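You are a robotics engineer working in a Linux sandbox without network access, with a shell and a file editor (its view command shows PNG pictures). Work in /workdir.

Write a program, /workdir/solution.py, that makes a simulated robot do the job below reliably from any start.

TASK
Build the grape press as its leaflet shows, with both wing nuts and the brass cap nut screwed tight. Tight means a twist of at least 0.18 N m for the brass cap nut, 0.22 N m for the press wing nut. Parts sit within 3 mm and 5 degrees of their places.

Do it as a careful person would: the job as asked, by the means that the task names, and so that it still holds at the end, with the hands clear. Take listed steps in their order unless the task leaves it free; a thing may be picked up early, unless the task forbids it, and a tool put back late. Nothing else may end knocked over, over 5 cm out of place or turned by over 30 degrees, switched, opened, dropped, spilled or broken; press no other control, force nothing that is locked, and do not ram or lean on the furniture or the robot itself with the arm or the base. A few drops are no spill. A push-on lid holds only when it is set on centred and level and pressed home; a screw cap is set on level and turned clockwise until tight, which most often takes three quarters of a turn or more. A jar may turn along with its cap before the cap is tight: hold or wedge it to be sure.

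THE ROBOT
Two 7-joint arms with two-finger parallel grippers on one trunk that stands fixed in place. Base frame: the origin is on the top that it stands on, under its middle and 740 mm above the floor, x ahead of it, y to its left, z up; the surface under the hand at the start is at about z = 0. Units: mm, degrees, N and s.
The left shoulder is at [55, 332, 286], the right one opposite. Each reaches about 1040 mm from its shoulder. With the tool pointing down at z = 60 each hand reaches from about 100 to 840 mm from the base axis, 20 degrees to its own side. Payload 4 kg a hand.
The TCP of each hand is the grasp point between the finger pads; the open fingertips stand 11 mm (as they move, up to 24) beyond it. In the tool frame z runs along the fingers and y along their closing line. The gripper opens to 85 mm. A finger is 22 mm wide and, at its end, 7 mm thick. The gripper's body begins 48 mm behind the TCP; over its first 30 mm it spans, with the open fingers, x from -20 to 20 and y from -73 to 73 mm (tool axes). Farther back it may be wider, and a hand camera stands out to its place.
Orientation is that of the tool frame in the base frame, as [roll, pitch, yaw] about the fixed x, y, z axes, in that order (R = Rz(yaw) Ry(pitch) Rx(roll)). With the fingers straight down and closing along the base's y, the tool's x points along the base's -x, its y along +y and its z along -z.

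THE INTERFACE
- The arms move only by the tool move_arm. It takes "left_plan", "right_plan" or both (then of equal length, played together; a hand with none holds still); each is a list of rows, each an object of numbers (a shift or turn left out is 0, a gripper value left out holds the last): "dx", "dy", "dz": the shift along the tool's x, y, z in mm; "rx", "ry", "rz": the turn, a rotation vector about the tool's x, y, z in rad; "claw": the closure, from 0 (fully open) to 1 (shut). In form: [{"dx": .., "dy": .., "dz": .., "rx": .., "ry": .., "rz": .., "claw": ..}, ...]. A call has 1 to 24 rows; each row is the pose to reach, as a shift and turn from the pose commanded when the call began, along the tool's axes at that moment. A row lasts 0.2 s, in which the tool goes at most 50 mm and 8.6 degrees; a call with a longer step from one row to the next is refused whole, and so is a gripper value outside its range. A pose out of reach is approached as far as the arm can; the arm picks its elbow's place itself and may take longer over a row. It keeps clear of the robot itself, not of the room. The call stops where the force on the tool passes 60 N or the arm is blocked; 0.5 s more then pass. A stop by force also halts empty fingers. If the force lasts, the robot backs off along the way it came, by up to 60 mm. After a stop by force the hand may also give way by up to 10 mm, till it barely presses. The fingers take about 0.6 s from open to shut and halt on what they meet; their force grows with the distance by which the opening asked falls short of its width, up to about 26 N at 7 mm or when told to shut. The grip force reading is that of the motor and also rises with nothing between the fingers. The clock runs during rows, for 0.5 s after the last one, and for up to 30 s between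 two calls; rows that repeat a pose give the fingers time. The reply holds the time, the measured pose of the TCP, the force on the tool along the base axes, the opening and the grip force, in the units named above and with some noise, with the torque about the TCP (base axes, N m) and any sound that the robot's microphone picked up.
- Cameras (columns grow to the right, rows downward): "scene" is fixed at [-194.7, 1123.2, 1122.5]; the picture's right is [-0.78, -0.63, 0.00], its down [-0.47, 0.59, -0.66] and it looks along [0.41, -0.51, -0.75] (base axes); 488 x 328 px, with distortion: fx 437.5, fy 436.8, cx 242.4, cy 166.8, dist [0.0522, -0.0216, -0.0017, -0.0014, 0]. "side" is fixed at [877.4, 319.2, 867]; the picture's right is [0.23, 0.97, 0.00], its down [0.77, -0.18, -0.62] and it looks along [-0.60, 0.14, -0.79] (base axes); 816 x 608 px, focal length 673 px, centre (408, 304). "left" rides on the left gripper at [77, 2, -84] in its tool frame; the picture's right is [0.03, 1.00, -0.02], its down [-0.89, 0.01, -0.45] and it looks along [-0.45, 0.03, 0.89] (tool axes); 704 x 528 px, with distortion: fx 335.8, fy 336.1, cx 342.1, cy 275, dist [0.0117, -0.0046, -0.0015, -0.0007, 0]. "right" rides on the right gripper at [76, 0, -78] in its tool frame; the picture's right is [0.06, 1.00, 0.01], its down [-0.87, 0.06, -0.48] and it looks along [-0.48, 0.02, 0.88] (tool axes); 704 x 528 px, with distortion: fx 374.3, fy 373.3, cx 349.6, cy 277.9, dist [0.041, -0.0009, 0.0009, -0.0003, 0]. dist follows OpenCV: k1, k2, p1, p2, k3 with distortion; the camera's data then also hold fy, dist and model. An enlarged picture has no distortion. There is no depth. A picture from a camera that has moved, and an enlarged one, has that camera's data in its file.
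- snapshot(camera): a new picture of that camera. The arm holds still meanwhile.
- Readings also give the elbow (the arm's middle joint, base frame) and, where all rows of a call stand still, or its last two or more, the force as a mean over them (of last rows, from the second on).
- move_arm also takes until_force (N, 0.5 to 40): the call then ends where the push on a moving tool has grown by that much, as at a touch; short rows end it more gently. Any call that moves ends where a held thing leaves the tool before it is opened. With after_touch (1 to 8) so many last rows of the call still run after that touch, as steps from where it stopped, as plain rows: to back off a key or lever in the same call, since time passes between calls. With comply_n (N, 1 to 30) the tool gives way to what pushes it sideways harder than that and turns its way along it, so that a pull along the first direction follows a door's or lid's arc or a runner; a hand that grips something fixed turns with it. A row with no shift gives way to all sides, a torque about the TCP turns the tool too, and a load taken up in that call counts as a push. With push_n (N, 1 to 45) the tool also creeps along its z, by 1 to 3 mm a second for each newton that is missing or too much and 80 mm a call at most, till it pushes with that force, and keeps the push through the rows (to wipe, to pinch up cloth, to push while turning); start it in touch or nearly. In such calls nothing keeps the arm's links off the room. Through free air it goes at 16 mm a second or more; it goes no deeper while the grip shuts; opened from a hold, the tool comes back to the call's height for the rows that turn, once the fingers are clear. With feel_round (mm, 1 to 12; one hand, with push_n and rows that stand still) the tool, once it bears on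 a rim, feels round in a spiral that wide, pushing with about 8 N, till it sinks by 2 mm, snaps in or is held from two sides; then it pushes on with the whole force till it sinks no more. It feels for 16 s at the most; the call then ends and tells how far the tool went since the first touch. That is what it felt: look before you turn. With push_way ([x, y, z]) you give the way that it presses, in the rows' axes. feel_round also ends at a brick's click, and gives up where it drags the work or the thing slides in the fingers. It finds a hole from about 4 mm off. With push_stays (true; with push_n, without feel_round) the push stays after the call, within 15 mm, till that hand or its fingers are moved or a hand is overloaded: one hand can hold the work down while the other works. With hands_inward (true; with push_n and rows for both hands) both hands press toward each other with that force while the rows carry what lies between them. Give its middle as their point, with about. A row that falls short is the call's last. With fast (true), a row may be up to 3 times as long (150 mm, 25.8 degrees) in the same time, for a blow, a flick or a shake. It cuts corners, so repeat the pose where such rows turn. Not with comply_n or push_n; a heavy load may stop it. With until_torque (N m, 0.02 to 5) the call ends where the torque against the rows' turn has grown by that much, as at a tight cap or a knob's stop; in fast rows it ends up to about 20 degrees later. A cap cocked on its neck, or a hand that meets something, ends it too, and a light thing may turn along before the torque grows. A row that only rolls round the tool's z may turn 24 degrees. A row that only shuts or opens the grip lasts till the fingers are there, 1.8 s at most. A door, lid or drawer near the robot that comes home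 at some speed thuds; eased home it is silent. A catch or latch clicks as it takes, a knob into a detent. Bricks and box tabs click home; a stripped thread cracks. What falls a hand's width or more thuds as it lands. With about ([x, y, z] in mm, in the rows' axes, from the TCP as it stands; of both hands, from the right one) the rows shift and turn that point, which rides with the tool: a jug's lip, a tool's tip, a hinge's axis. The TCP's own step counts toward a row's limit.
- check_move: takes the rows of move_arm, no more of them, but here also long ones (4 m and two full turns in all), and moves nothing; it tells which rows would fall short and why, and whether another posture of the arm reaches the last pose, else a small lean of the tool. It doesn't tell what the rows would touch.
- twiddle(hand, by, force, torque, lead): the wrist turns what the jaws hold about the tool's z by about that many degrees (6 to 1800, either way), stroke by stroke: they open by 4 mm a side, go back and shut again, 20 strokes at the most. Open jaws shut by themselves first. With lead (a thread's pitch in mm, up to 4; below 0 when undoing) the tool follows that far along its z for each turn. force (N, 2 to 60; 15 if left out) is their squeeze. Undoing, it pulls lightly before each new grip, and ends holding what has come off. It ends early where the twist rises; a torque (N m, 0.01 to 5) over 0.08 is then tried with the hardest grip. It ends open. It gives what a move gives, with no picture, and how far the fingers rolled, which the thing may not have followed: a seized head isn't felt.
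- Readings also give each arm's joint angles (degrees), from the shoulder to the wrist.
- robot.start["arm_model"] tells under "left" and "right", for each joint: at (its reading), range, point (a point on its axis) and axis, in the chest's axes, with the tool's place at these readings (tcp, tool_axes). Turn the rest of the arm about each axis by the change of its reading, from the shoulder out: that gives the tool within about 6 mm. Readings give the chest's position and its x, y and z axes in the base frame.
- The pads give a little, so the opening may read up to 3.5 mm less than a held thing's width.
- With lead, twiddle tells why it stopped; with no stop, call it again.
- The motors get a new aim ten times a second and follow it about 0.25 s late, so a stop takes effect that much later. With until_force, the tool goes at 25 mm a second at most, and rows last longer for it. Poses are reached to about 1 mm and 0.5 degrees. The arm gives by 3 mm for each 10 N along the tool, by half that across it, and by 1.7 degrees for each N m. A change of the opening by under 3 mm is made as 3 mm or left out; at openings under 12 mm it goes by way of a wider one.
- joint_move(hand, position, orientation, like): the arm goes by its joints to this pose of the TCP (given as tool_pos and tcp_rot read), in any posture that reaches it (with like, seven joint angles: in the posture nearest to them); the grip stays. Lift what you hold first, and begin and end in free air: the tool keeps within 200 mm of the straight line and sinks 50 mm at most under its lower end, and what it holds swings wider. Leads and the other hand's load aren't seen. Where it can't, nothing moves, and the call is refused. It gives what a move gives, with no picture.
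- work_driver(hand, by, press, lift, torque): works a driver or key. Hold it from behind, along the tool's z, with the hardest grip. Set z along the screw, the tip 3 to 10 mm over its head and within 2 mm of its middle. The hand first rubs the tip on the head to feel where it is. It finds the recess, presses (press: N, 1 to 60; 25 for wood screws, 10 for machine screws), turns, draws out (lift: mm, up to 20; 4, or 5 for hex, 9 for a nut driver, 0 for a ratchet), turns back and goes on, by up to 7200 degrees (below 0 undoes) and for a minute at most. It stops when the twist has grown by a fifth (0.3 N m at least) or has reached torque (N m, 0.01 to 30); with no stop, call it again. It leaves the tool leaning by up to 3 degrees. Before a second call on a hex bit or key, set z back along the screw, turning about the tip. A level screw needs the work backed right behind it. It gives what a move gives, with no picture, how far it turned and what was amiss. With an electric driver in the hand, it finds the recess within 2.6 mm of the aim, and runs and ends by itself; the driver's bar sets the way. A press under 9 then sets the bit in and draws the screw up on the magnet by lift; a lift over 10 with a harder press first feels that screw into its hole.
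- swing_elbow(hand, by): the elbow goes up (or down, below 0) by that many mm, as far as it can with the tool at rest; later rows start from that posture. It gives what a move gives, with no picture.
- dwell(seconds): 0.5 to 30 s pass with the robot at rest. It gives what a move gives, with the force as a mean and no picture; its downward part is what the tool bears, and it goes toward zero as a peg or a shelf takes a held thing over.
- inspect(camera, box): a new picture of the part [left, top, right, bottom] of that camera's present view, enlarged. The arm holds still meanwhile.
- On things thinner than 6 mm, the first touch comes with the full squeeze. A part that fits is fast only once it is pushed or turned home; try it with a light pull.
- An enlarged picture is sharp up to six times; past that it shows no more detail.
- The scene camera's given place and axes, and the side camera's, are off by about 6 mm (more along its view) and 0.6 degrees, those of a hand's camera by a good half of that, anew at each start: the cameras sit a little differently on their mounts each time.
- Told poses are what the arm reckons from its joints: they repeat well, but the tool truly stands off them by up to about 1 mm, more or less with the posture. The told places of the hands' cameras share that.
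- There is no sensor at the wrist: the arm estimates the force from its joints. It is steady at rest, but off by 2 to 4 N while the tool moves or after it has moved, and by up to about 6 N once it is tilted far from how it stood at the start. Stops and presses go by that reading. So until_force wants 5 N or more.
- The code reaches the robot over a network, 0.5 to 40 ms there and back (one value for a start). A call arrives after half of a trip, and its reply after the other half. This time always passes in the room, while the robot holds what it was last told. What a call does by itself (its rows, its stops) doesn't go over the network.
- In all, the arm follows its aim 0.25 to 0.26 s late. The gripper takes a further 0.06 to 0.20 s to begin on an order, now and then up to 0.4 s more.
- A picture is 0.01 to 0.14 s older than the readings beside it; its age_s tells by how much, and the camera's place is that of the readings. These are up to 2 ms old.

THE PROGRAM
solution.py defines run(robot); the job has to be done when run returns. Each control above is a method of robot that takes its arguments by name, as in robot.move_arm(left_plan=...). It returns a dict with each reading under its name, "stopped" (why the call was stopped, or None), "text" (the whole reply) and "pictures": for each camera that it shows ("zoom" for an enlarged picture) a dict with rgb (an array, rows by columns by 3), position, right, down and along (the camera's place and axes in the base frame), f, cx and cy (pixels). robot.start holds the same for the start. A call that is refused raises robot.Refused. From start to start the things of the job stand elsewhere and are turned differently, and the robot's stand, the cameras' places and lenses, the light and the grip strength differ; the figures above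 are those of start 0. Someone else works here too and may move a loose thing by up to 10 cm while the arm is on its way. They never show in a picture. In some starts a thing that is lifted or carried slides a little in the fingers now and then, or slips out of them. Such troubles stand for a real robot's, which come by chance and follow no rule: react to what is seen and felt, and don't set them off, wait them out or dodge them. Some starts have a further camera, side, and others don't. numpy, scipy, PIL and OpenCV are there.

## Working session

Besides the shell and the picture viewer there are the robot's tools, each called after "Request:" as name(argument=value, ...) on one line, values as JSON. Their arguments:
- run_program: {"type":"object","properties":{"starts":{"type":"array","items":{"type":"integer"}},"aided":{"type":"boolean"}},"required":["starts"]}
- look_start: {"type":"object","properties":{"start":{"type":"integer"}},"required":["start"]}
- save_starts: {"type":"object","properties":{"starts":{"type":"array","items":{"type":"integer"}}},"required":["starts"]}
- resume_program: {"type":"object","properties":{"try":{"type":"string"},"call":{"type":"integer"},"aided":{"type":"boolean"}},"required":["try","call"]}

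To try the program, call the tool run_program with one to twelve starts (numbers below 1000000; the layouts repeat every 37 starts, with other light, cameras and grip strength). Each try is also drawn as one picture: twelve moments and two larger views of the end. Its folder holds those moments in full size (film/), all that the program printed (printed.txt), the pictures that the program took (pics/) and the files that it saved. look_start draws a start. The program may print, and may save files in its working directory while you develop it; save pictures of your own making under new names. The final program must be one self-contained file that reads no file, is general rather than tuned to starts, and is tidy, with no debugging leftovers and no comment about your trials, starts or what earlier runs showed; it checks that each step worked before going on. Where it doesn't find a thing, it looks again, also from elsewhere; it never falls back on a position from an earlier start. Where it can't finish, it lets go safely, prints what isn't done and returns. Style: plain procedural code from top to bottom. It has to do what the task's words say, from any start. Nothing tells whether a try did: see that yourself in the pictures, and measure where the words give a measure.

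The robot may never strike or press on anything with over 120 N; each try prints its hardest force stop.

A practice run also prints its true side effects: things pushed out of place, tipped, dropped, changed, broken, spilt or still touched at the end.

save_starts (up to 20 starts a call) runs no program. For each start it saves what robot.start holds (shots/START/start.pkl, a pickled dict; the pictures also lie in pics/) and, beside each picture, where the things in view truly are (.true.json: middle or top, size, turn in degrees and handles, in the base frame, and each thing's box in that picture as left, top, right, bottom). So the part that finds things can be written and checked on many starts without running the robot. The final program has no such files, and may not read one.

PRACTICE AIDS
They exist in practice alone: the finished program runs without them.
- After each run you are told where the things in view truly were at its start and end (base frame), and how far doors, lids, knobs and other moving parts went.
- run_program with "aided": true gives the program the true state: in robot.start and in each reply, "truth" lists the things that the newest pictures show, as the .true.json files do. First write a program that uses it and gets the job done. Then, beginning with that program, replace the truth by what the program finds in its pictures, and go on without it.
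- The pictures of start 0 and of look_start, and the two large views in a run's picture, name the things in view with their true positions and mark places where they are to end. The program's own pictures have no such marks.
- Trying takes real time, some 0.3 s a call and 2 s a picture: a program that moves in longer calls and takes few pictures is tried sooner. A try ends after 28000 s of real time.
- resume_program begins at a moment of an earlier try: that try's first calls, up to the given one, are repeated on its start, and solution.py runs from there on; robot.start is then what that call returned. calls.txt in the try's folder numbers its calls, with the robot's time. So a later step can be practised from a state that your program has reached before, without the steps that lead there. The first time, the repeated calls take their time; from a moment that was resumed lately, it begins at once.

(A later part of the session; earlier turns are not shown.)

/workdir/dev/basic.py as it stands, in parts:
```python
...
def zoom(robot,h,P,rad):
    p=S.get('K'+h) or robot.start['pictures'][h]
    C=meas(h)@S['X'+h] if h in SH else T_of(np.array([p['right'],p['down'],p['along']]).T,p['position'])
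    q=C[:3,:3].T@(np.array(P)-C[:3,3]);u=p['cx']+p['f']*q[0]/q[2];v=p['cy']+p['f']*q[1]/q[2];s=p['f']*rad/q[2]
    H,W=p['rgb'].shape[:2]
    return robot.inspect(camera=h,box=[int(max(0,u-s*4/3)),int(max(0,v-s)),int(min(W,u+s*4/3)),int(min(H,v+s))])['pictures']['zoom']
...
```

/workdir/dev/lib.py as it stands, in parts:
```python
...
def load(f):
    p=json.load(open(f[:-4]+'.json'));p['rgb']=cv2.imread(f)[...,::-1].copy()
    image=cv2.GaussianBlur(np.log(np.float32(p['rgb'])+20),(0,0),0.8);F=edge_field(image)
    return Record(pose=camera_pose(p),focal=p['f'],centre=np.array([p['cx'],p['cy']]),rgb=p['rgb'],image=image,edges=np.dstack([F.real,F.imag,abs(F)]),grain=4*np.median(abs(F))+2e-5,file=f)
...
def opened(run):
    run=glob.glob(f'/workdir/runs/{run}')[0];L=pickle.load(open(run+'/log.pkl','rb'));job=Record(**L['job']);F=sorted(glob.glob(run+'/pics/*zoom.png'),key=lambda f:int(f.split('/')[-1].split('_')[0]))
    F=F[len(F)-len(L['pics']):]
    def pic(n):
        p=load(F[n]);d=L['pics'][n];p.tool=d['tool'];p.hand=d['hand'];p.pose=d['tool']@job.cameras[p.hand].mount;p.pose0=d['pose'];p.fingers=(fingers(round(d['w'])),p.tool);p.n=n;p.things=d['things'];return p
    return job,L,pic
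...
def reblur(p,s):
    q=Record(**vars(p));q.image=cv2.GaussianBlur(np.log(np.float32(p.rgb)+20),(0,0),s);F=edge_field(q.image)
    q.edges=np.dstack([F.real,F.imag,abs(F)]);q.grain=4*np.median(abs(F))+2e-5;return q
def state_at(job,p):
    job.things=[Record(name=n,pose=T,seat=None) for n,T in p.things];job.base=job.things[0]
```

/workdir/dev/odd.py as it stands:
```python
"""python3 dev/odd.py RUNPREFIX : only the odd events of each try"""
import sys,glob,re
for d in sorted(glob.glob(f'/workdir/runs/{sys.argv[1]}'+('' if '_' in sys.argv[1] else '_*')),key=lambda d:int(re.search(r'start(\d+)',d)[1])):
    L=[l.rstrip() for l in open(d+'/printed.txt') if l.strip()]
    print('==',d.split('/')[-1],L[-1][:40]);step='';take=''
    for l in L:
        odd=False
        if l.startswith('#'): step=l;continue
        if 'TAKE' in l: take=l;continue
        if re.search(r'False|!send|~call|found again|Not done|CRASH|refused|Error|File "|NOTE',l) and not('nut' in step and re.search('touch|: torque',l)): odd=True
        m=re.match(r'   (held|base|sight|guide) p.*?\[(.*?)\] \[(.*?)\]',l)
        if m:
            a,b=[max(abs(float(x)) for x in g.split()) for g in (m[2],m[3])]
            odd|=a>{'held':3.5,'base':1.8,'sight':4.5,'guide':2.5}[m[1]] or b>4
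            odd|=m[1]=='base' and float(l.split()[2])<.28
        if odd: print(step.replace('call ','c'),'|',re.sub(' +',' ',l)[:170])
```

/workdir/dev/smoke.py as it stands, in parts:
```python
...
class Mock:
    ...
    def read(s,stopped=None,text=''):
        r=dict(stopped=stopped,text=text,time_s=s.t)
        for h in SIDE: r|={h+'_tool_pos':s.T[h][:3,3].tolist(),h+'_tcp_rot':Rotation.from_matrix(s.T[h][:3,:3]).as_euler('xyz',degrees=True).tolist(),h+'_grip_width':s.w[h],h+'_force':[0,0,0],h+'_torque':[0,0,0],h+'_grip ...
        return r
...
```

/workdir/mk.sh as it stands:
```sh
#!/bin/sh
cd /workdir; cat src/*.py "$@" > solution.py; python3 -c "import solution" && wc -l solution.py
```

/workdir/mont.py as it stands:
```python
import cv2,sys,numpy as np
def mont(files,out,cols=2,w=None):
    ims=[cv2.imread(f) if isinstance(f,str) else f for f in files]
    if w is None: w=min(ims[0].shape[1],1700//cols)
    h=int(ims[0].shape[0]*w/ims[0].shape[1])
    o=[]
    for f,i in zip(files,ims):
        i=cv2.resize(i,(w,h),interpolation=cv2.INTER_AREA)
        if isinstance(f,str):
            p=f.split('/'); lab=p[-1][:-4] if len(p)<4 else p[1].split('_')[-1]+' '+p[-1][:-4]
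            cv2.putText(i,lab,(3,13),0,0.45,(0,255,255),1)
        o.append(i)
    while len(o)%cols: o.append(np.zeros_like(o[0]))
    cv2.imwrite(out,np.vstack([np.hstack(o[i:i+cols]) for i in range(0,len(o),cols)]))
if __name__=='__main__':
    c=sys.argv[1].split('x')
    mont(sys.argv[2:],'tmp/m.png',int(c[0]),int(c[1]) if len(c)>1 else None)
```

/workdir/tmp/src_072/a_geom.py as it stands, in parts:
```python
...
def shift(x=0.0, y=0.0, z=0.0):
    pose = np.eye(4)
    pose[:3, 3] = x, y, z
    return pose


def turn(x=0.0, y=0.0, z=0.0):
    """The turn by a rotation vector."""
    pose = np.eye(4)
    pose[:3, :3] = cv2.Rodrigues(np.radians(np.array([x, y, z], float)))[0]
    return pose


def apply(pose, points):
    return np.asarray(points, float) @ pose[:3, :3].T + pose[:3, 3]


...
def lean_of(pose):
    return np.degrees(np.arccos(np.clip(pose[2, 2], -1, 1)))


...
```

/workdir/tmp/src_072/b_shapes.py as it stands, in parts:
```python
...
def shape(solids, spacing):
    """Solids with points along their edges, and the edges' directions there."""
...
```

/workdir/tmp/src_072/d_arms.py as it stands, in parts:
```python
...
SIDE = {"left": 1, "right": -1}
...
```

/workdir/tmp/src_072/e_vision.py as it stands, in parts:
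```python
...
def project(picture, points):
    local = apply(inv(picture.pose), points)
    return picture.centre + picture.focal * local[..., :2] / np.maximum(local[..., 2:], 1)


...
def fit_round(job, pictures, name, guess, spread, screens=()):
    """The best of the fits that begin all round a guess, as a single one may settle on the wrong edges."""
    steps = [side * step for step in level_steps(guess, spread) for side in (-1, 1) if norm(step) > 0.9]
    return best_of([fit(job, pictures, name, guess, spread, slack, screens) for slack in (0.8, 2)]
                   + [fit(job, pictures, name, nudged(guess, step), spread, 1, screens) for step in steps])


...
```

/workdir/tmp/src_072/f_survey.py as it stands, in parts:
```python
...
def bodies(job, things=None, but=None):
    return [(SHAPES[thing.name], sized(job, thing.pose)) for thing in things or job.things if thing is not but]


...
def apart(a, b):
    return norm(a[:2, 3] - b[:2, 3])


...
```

View /workdir/tmp/m.png

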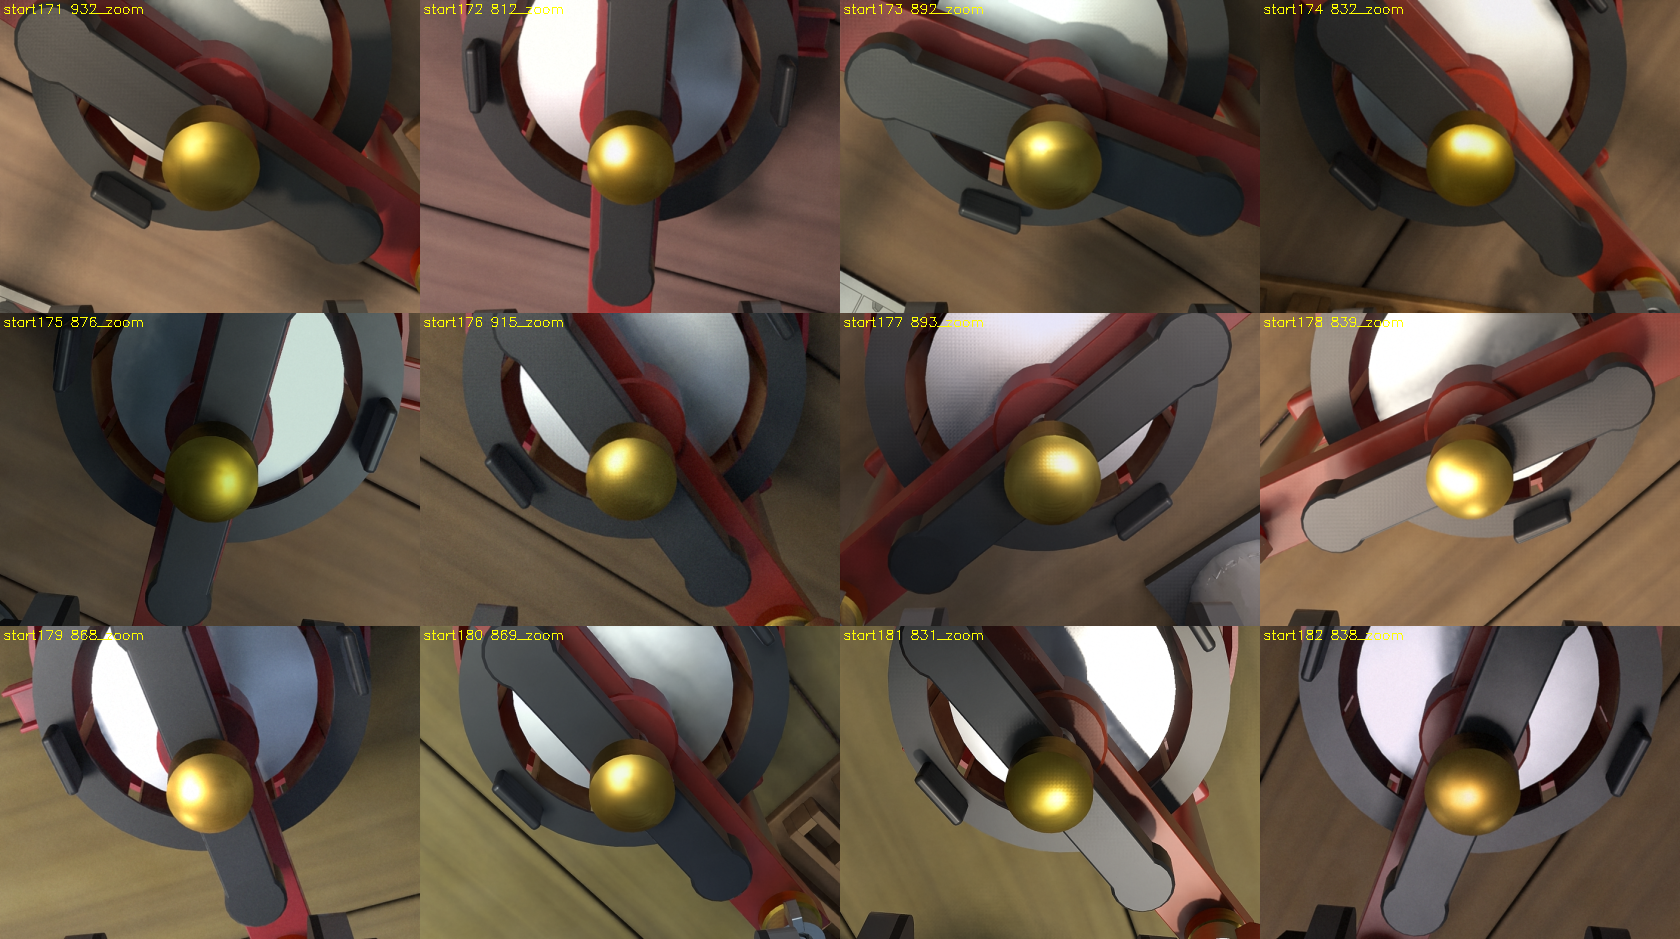

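```bash
cd /workdir; cat dev/lib.py; cat dev/x_inj.py; cat dev/stats.py; cat dev/o.sh; ls runs | sed 's/_start.*//' | uniq -c | tail -30 | tr '\n' ' '; df -h . | tail -1
```

```text
import sys,glob,json,pickle,time;sys.path.insert(0,"/workdir")
for f_ in sorted(glob.glob('/workdir/src/*.py')): exec(compile(open(f_).read(),f_,'exec'))
from mont import mont
np.set_printoptions(suppress=True,linewidth=200,precision=2)
def load(f):
    p=json.load(open(f[:-4]+'.json'));p['rgb']=cv2.imread(f)[...,::-1].copy()
    image=cv2.GaussianBlur(np.log(np.float32(p['rgb'])+20),(0,0),0.8);F=edge_field(image)
    return Record(pose=camera_pose(p),focal=p['f'],centre=np.array([p['cx'],p['cy']]),rgb=p['rgb'],image=image,edges=np.dstack([F.real,F.imag,abs(F)]),grain=4*np.median(abs(F))+2e-5,file=f)
def truth(S):
    pts={}
    for f in glob.glob(f'/workdir/shots/{S%37}/pics/*.true.json'):
        t=json.load(open(f));t=t if isinstance(t,list) else t.get('things',t)
        for o in t: pts[(o['name'],tuple(o['centre']))]=o
    return list(pts.values())
def draw(job,pic,name,pose,im=None,col=(0,255,0),k=1,screens=()):
    if im is None: im=cv2.resize(pic.rgb[...,::-1].copy(),None,fx=k,fy=k)
    T=sized(job,pose);eye=pic.pose[:3,3];P=apply(T,outline(SHAPES[name],apply(inv(T),eye))[0]);P=P[~hidden_by([(SHAPES[name],T),*screens],P,eye)]
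    for u in project(pic,P): cv2.circle(im,tuple(np.round(((u+.5)*k-.5)*16).astype(int)),12,col,-1,cv2.LINE_AA,4)
    return im
def crop(pic,P,rad,size=120,im=None):
    u=project(pic,P);r=rad*pic.focal/norm(P-pic.pose[:3,3]);k=size/2/r
    return cv2.warpAffine(pic.rgb[...,::-1].copy() if im is None else im,np.array([[k,0,size/2-k*u[0]],[0,k,size/2-k*u[1]]]),(size,size))
def opened(run):
    run=glob.glob(f'/workdir/runs/{run}')[0];L=pickle.load(open(run+'/log.pkl','rb'));job=Record(**L['job']);F=sorted(glob.glob(run+'/pics/*zoom.png'),key=lambda f:int(f.split('/')[-1].split('_')[0]))
    F=F[len(F)-len(L['pics']):]
    def pic(n):
        p=load(F[n]);d=L['pics'][n];p.tool=d['tool'];p.hand=d['hand'];p.pose=d['tool']@job.cameras[p.hand].mount;p.pose0=d['pose'];p.fingers=(fingers(round(d['w'])),p.tool);p.n=n;p.things=d['things'];return p
    return job,L,pic
def ps(T): return '(%.1f %.1f %.1f y%.1f l%.1f)'%(*T[:3,3],yaw_of(T),lean_of(T) if T[2,2]>-.3 else 180-lean_of(T))
def reblur(p,s):
    q=Record(**vars(p));q.image=cv2.GaussianBlur(np.log(np.float32(p.rgb)+20),(0,0),s);F=edge_field(q.image)
    q.edges=np.dstack([F.real,F.imag,abs(F)]);q.grain=4*np.median(abs(F))+2e-5;return q
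def state_at(job,p):
    job.things=[Record(name=n,pose=T,seat=None) for n,T in p.things];job.base=job.things[0]

# ======== dev: deliberate drops
_I=Record(todo=None,armed=False,k=-1,n=0,s=0)
_DROPS=lambda r:[0,r.choice(range(1,11)),11,12];_LAST=12
_i0,_s0,_m0,_se0,_t0=insert,send,mount,search,take
def insert(job,plan):
    if _I.k in _I.todo: _I.todo.remove(_I.k);_I.armed=True
    try: return _i0(job,plan)
    finally: _I.armed=False
def send(job,hand,rows,**k):
    if _I.armed and tool_pose(job,hand)[2,3]>340:
        _I.armed=False;n=min(len(rows),max(2,int(_I.r.uniform(0,.85)*len(rows))+2))
        rows=[dict(r) for r in rows[:n]];rows[max(0,n-3)]['claw']=float(np.clip(1-(opening(job,hand)+8)/85,0,1))
        _s0(job,hand,rows);_s0(job,hand,[{'claw':.3}]);_s0(job,hand,[{'claw':1}]);job.reading['stopped']='stopped in INJECTED drop'
        return False
    return _s0(job,hand,rows,**k)
def search(*a):
    _I.s+=1
    if _I.s>5: raise Stuck('dev: too many searches')
    return _se0(*a)
def take(job,plan):
    _I.n+=1
    if _I.n>8: raise Stuck('dev: too many takes')
    return _t0(job,plan)
_d0=drag
def drag(job,plan):
    _I.n+=1
    if _I.n>8: raise Stuck('dev: too many drags')
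    return _d0(job,plan)
def mount(job,name,seat):
    if _I.todo is None: _I.r=np.random.default_rng(int(job.size*1e6));_I.todo=_DROPS(_I.r)
    _I.k+=1;_I.n=_I.s=0
    if _I.k>_LAST: raise Stuck('dev: end')
    try: _m0(job,name,seat)
    except Stuck as e:
        print('   NOTE GAVE UP',e)
        if name=='stave':
            loose=[t for t in named(job,name) if t.seat is None];bad=max(loose,key=lambda t:apart(t.pose,named(job,'rack')[0].pose)+10*lean_of(t.pose)+t.pose[2,3])
            job.things=[t for t in job.things if t is not bad]
        elif name not in('wing nut','strainer','hoop'): raise
import sys,glob,re,numpy as np,collections
D=collections.defaultdict(list)
for f in glob.glob(f'/workdir/runs/{sys.argv[1]}_*/printed.txt'):
    for l in open(f):
        m=re.search(r'TAKE ([a-z ]+) \(',l)
        if m: name=m[1];ph='a';continue
        if l.startswith('   took'): ph='c'
        m=re.match(r'   (held|base|sight|guide) p\d+ (?:True |False )?([\d.]+) sh ([\d.]+) \[(.*?)\] \[(.*?)\]',l)
        if m:
            D[name,ph+m[1]].append([float(m[2]),float(m[3]),*map(float,m[4].split()),*map(float,m[5].split())])
            if ph=='a': ph='b'
np.set_printoptions(precision=1,suppress=True,linewidth=200)
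for k in sorted(D):
    A=np.array(D[k]);print('%-9s %-7s n%3d score %s med %.2f share %.2f'%(*k,len(A),' '.join('%.2f'%x for x in np.sort(A[:,0])[:3]),np.median(A[:,0]),A[:,1].min()),'mean',A[:,2:5].mean(0),'sd',A[:,2:].std(0))
#!/bin/sh
cd /workdir; for r in "$@"; do python3 dev/odd.py $r | grep -v -e '~call' -e 'found again' -e 'refused joint' -e 'took.*False w [4-8][0-9]' -e 'hoop |  pressed' | sed 's/^#\([0-9]*\) c[0-9]* /\1 /;s/NOTE //;s/ w[0-9]* p/ p/;s/!send c[0-9]* t[0-9.]* //;s/\/1.0//g' | tr -s ' ' | cut -c1-${W:-150}; done
      1 044       1 045       1 046       6 047       8 048       1 049       1 050       6 051       6 052      12 053      12 054       1 055       1 056       1 057       1 058       1 059       1 060       1 061       1 062       1 063      12 064       1 065       1 066      12 067       4 068       4 069      12 070       1 071       1 072      12 073 /dev/vda        252G   17G   65G  20% /
```

```bash
cd /workdir && cat > dev/t31.py <<'E'
exec(open('dev/lib.py').read())
ims=[]
for run in sorted(glob.glob('runs/053_*')+glob.glob('runs/054_*')+glob.glob('runs/064_*')+glob.glob('runs/070_*')):
    job,L,pic=opened(run[5:])
    F=sorted(glob.glob(run+'/pics/*zoom.png'),key=lambda f:int(f.split('/')[-1].split('_')[0]))
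    C=apply(job.leaflet,[(165,215,290),(165,-215,290),(0,-215,0),(0,215,0)])
    u,v=np.meshgrid(np.linspace(0,1,12),np.linspace(0,1,12));G=(C[0]+u[...,None]*(C[1]-C[0])+v[...,None]*(C[3]-C[0])).reshape(-1,3)
    sc=[]
    for n in range(min(70,len(F))):
        j=json.load(open(F[n][:-4]+'.json'));d=L['pics'][n]
        p=Record(pose=d['tool']@job.cameras[d['hand']].mount,focal=j['f'],centre=np.array([j['cx'],j['cy']]))
        q=project(p,G);z=apply(inv(p.pose),C)[:,2]
        h,w=cv2.imread(F[0]).shape[:2] if n==0 else (h,w)
        sc.append(((q>0)&(q<(w,h))).all(1).mean()*(z.min()>30))
    out=np.zeros((330,430,3),np.uint8)
    for n in np.argsort(sc)[-4:]:
        if sc[n]<.05: continue
        p=pic(n);H=cv2.getPerspectiveTransform(np.float32(project(p,C)),np.float32([(0,0),(430,0),(430,330),(0,330)]))
        w_=cv2.warpPerspective(p.rgb[...,::-1],H,(430,330));m=w_.sum(2)>0;out[m]=w_[m]
    cv2.putText(out,run[-3:],(3,15),0,.5,(0,0,255),2);ims.append((max(sc),out))
ims.sort(key=lambda a:-a[0]);print([round(a,2) for a,_ in ims])
mont([i for _,i in ims[:16]],'tmp/m.png',4,430);mont([i for _,i in ims[16:32]],'tmp/m2.png',4,430)
E
python3 dev/t31.py
```

```text
[np.float64(0.87), np.float64(0.79), np.float64(0.75), np.float64(0.73), np.float64(0.7), np.float64(0.69), np.float64(0.69), np.float64(0.67), np.float64(0.67), np.float64(0.67), np.float64(0.65), np.float64(0.65), np.float64(0.64), np.float64(0.64), np.float64(0.64), np.float64(0.63), np.float64(0.61), np.float64(0.6), np.float64(0.6), np.float64(0.6), np.float64(0.59), np.float64(0.58), np.float64(0.58), np.float64(0.58), np.float64(0.55), np.float64(0.54), np.float64(0.54), np.float64(0.51), np.float64(0.5), np.float64(0.49), np.float64(0.49), np.float64(0.49), np.float64(0.48), np.float64(0.48), np.float64(0.47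), np.float64(0.47), np.float64(0.47), np.float64(0.47), np.float64(0.46), np.float64(0.44), np.float64(0.44), np.float64(0.44), np.float64(0.44), np.float64(0.43), np.float64(0.42), np.float64(0.39), np.float64(0.38), np.float64(0.33)]
```

View /workdir/tmp/m.png

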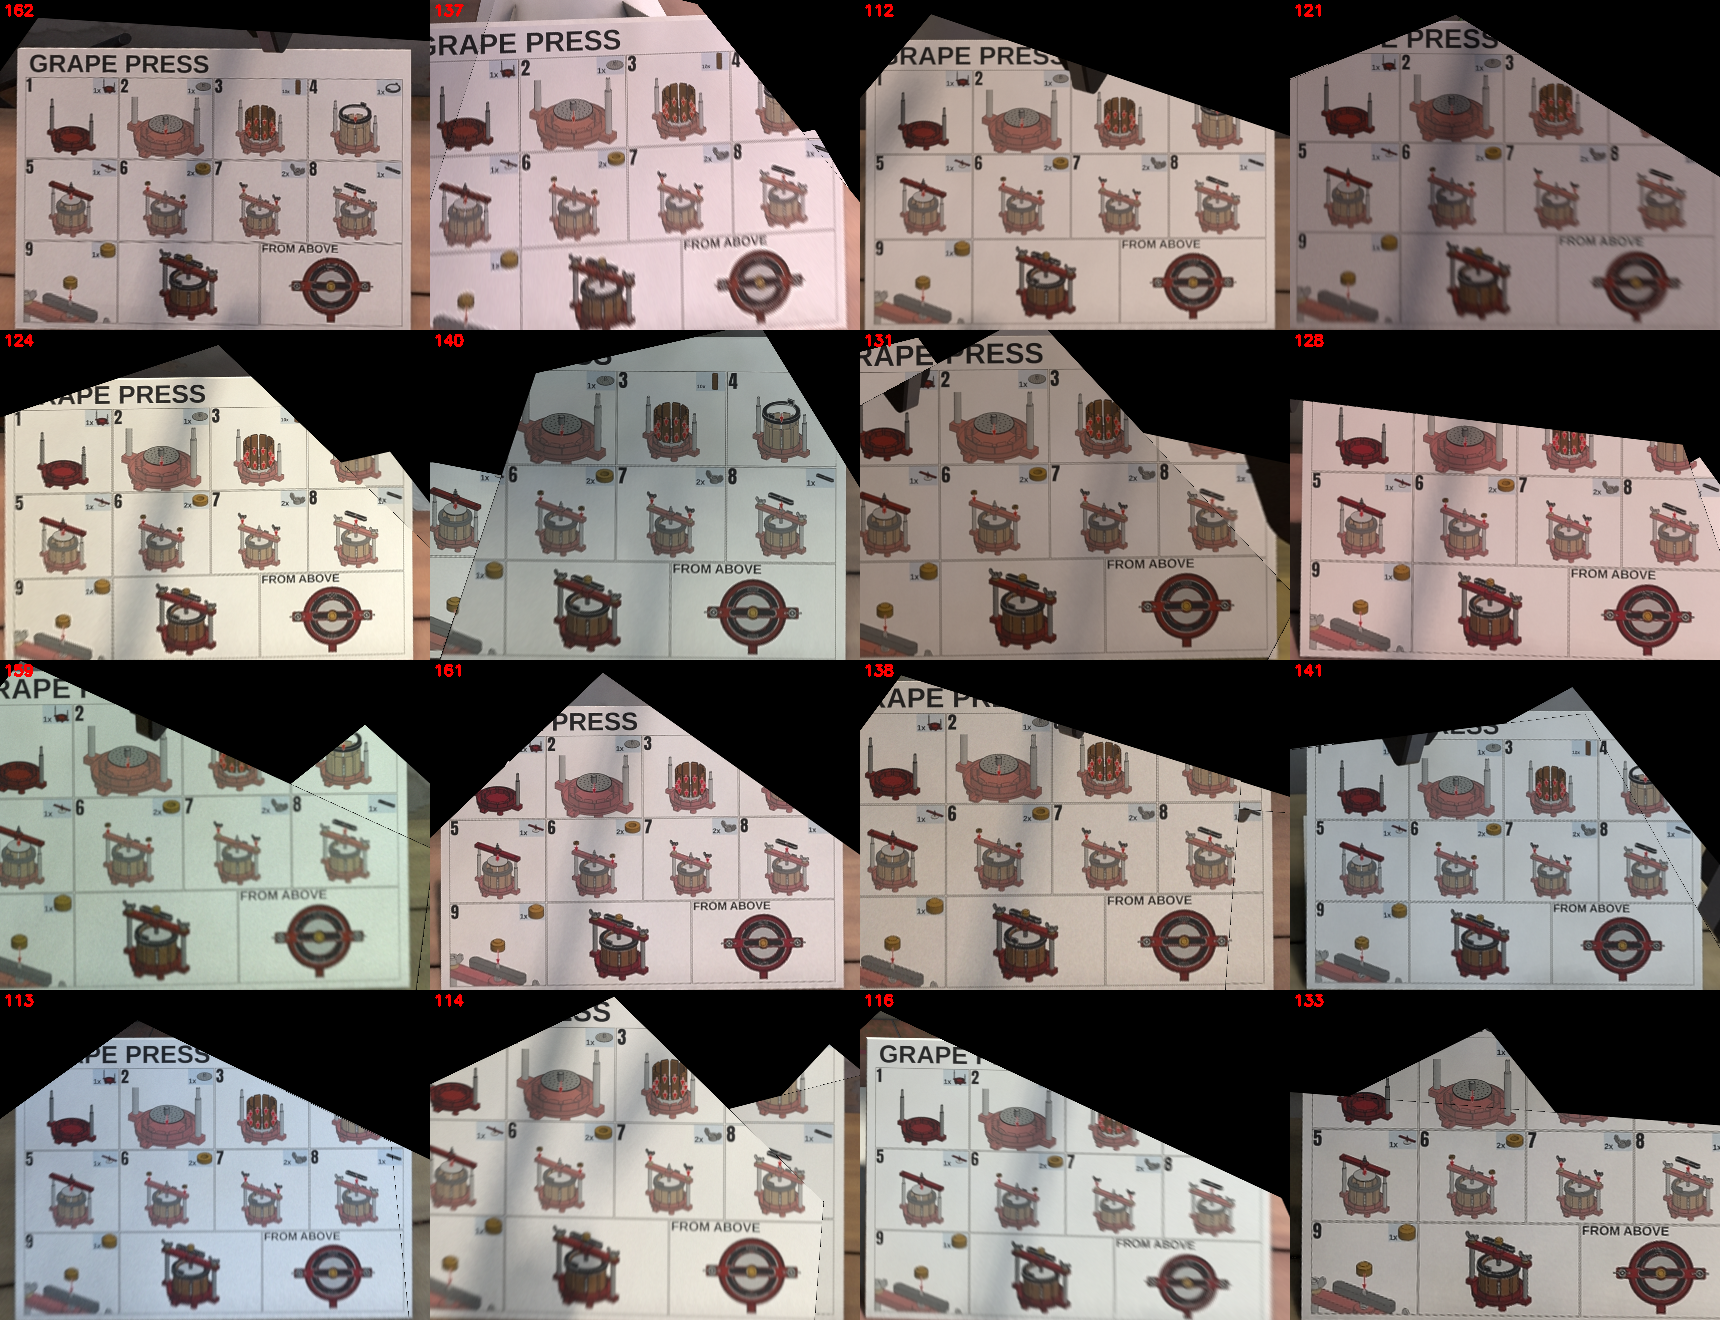

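```bash
cd /workdir && cat > dev/t32.py <<'E'
exec(open('dev/lib.py').read())
R=[]
for run in sorted(glob.glob('runs/053_*')+glob.glob('runs/054_*')+glob.glob('runs/064_*')+glob.glob('runs/070_*')):
    job,L,pic=opened(run[5:])
    for hand in SIDE:
        N=[n for n,d in enumerate(L['pics']) if d['hand']==hand and n>50]
        if len(N)<10: continue
        P=[pic(n) for n in N[::max(1,len(N)//6)]]
        S={}
        for f in L['fits']:
            if f[1]=='stave' and f[0] in N: S[f[0]]=max(S.get(f[0],0),f[4])
        nz=np.median([np.median(abs(np.float32(p.rgb)-cv2.GaussianBlur(np.float32(p.rgb),(0,0),2)))*1.48 for p in P])
        R.append((np.median([p.grain for p in P])*1e5,np.mean([p.rgb.mean() for p in P]),nz,np.percentile(list(S.values()),20) if len(S)>10 else np.nan,run[-3:],hand))
R.sort()
for r in R[:3]+R[-12:]: print('grain %.0f mean %.0f noise %.1f stave20 %.2f'%r[:4],*r[4:])
A=np.array([r[:4] for r in R]);print(np.nanpercentile(A,[0,10,50,90,100],axis=0))
for r in sorted([r for r in R if r[3]==r[3]],key=lambda r:r[3])[:6]: print('grain %.0f mean %.0f noise %.1f stave20 %.2f'%r[:4],*r[4:])
E
python3 dev/t32.py
```

```text
grain 31 mean 62 noise 0.8 stave20 nan 120 right
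grain 45 mean 85 noise 1.1 stave20 nan 160 right
grain 47 mean 97 noise 1.2 stave20 nan 124 right
grain 171 mean 72 noise 2.4 stave20 nan 144 right
grain 179 mean 78 noise 2.5 stave20 0.53 165 left
grain 180 mean 79 noise 2.3 stave20 0.51 121 left
grain 182 mean 84 noise 2.5 stave20 nan 130 right
grain 182 mean 54 noise 2.0 stave20 0.53 136 right
grain 184 mean 89 noise 2.7 stave20 nan 145 left
grain 189 mean 65 noise 2.2 stave20 0.53 112 left
grain 226 mean 71 noise 2.8 stave20 0.43 139 left
grain 248 mean 74 noise 2.9 stave20 0.47 146 left
grain 253 mean 71 noise 2.9 stave20 0.45 138 right
grain 330 mean 62 noise 2.8 stave20 0.46 120 left
grain 364 mean 61 noise 2.9 stave20 0.43 143 right
[[ 30.92  51.66   0.79   0.29]
 [ 58.21  62.34   1.17   0.45]
 [ 88.95  77.67   1.58   0.53]
 [181.52  89.61   2.48   0.6 ]
 [363.72 102.22   2.94   0.67]]
grain 130 mean 88 noise 2.5 stave20 0.29 159 left
grain 164 mean 53 noise 1.5 stave20 0.41 121 right
grain 364 mean 61 noise 2.9 stave20 0.43 143 right
grain 226 mean 71 noise 2.8 stave20 0.43 139 left
grain 142 mean 85 noise 2.7 stave20 0.44 167 left
grain 253 mean 71 noise 2.9 stave20 0.45 138 right
```

```bash
cd /workdir && cat > dev/t33.py <<'E'
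exec(open('dev/lib.py').read())
ims=[]
for run,hand in (('070_start159','left'),('053_start121','right'),('064_start143','right'),('070_start167','left'),('070_start162','left'),('064_start137','left')):
    job,L,pic=opened(run)
    B={}
    for f in L['fits']:
        if f[1]=='stave' and L['pics'][f[0]]['hand']==hand and f[0]>50 and L['pics'][f[0]]['w']>80 and (f[0] not in B or f[4]>B[f[0]][4]): B[f[0]]=f
    B=[f for f in B.values() if f[4]>.25 and lean_of(f[3])<10][:6]
    out=[]
    for s in (.8,1.3,2.0,3.0):
        T,F=[],[]
        for f in B:
            p=reblur(pic(f[0]),s);state_at(job,p)
            scr=bodies(job,[t for t in job.things if not(t.name=='stave' and apart(t.pose,f[3])<10)])
            T.append(fit_round(job,[p],'stave',f[3],(2,2,.7,1.5,1.5,8),scr).score)
            F.append(max(fit_round(job,[p],'stave',f[3]@shift(x,y)@turn(z=a),(2,2,.7,1.5,1.5,8),scr).score for x,y,a in((0,18,0),(0,-18,0),(20,10,30))))
        out.append('s%.1f T %.2f/%.2f F %.2f/%.2f'%(s,min(T),np.mean(T),np.mean(F),max(F)))
    print(run,len(B),*out,sep=' | ');ims.append(pic(B[1][0]).rgb[...,::-1])
mont(ims,'tmp/m.png',3,560)
E
python3 dev/t33.py
```

```text
070_start159 | 6 | s0.8 T 0.39/0.49 F 0.12/0.14 | s1.3 T 0.43/0.51 F 0.13/0.15 | s2.0 T 0.42/0.50 F 0.14/0.15 | s3.0 T 0.34/0.43 F 0.12/0.15
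053_start121 | 6 | s0.8 T 0.47/0.62 F 0.10/0.14 | s1.3 T 0.46/0.61 F 0.10/0.15 | s2.0 T 0.42/0.57 F 0.09/0.14 | s3.0 T 0.36/0.48 F 0.08/0.10
064_start143 | 6 | s0.8 T 0.41/0.57 F 0.11/0.16 | s1.3 T 0.41/0.57 F 0.11/0.17 | s2.0 T 0.41/0.54 F 0.11/0.16 | s3.0 T 0.36/0.47 F 0.10/0.14
070_start167 | 6 | s0.8 T 0.41/0.49 F 0.09/0.10 | s1.3 T 0.44/0.51 F 0.09/0.11 | s2.0 T 0.38/0.47 F 0.09/0.12 | s3.0 T 0.31/0.38 F 0.07/0.08
070_start162 | 6 | s0.8 T 0.69/0.73 F 0.19/0.40 | s1.3 T 0.66/0.71 F 0.18/0.30 | s2.0 T 0.60/0.63 F 0.15/0.21 | s3.0 T 0.47/0.51 F 0.13/0.17
064_start137 | 6 | s0.8 T 0.64/0.69 F 0.14/0.20 | s1.3 T 0.60/0.65 F 0.14/0.18 | s2.0 T 0.51/0.57 F 0.13/0.17 | s3.0 T 0.39/0.48 F 0.10/0.14
```

View /workdir/tmp/m.png

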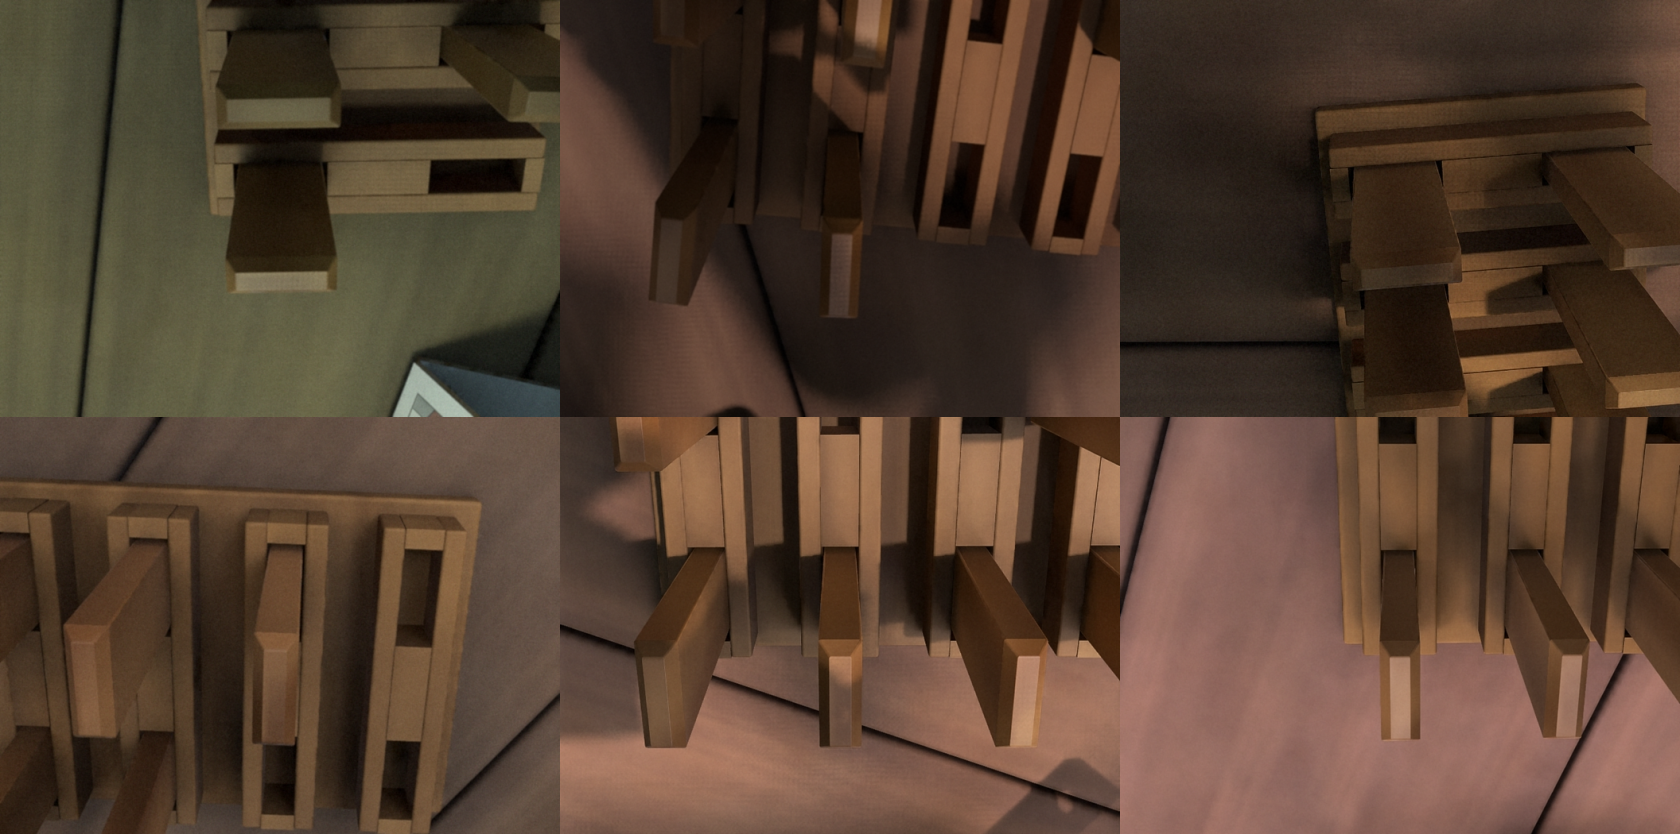

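```bash
cd /workdir && cat > dev/x_dim.py <<'E'

# ======== dev: worse cameras
_G=np.random.default_rng(1)
def _degrade(rgb):
    n=cv2.GaussianBlur(_G.standard_normal(rgb.shape,dtype=np.float32),(0,0),.6);n/=n.std()
    return np.uint8(np.clip(cv2.GaussianBlur(np.float32(rgb),(0,0),.9)*.8+2.7*n+.5,0,255))
class _D:
    def __init__(s,r): s.r=r;s.start=r.start;s.Refused=r.Refused
    def __getattr__(s,n): return getattr(s.r,n)
    def inspect(s,**k):
        o=s.r.inspect(**k);o['pictures']['zoom']['rgb']=_degrade(o['pictures']['zoom']['rgb']);return o
_run_d=run
def run(robot): _run_d(_D(robot))
E
cat > dev/t34.py <<'E'
exec(open('dev/lib.py').read());exec(open('dev/x_dim.py').read())
for run_,n in (('070_start162',60),('064_start137',70),('070_start167',60),('064_start143',60)):
    job,L,pic=opened(run_);p=pic(n);g=p.grain;p.rgb=_degrade(p.rgb);print(run_,g*1e5,reblur(p,.8).grain*1e5,p.rgb.mean())
E
python3 dev/t34.py; ./mk.sh dev/x_dim.py dev/x_log.py
```

```text
070_start162 107.69281 231.06865 63.93588383838384
064_start137 88.1208 188.65744 81.65261273448773
070_start167 171.70895 228.65764 79.6019733044733
064_start143 359.11774 493.49014 35.67741522366522
1921 solution.py
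```

```bash
cd /workdir && sed -i 's/2.7\*n/3.3*n/' dev/x_dim.py && python3 dev/t34.py && ./mk.sh dev/x_dim.py dev/x_log.py
```

```text
070_start162 107.69281 313.78998 63.93559974747475
064_start137 88.1208 248.6082 81.6566332972583
070_start167 171.70895 295.44348 79.60223755411255
064_start143 359.11774 668.38153 35.680026154401155
1921 solution.py
```

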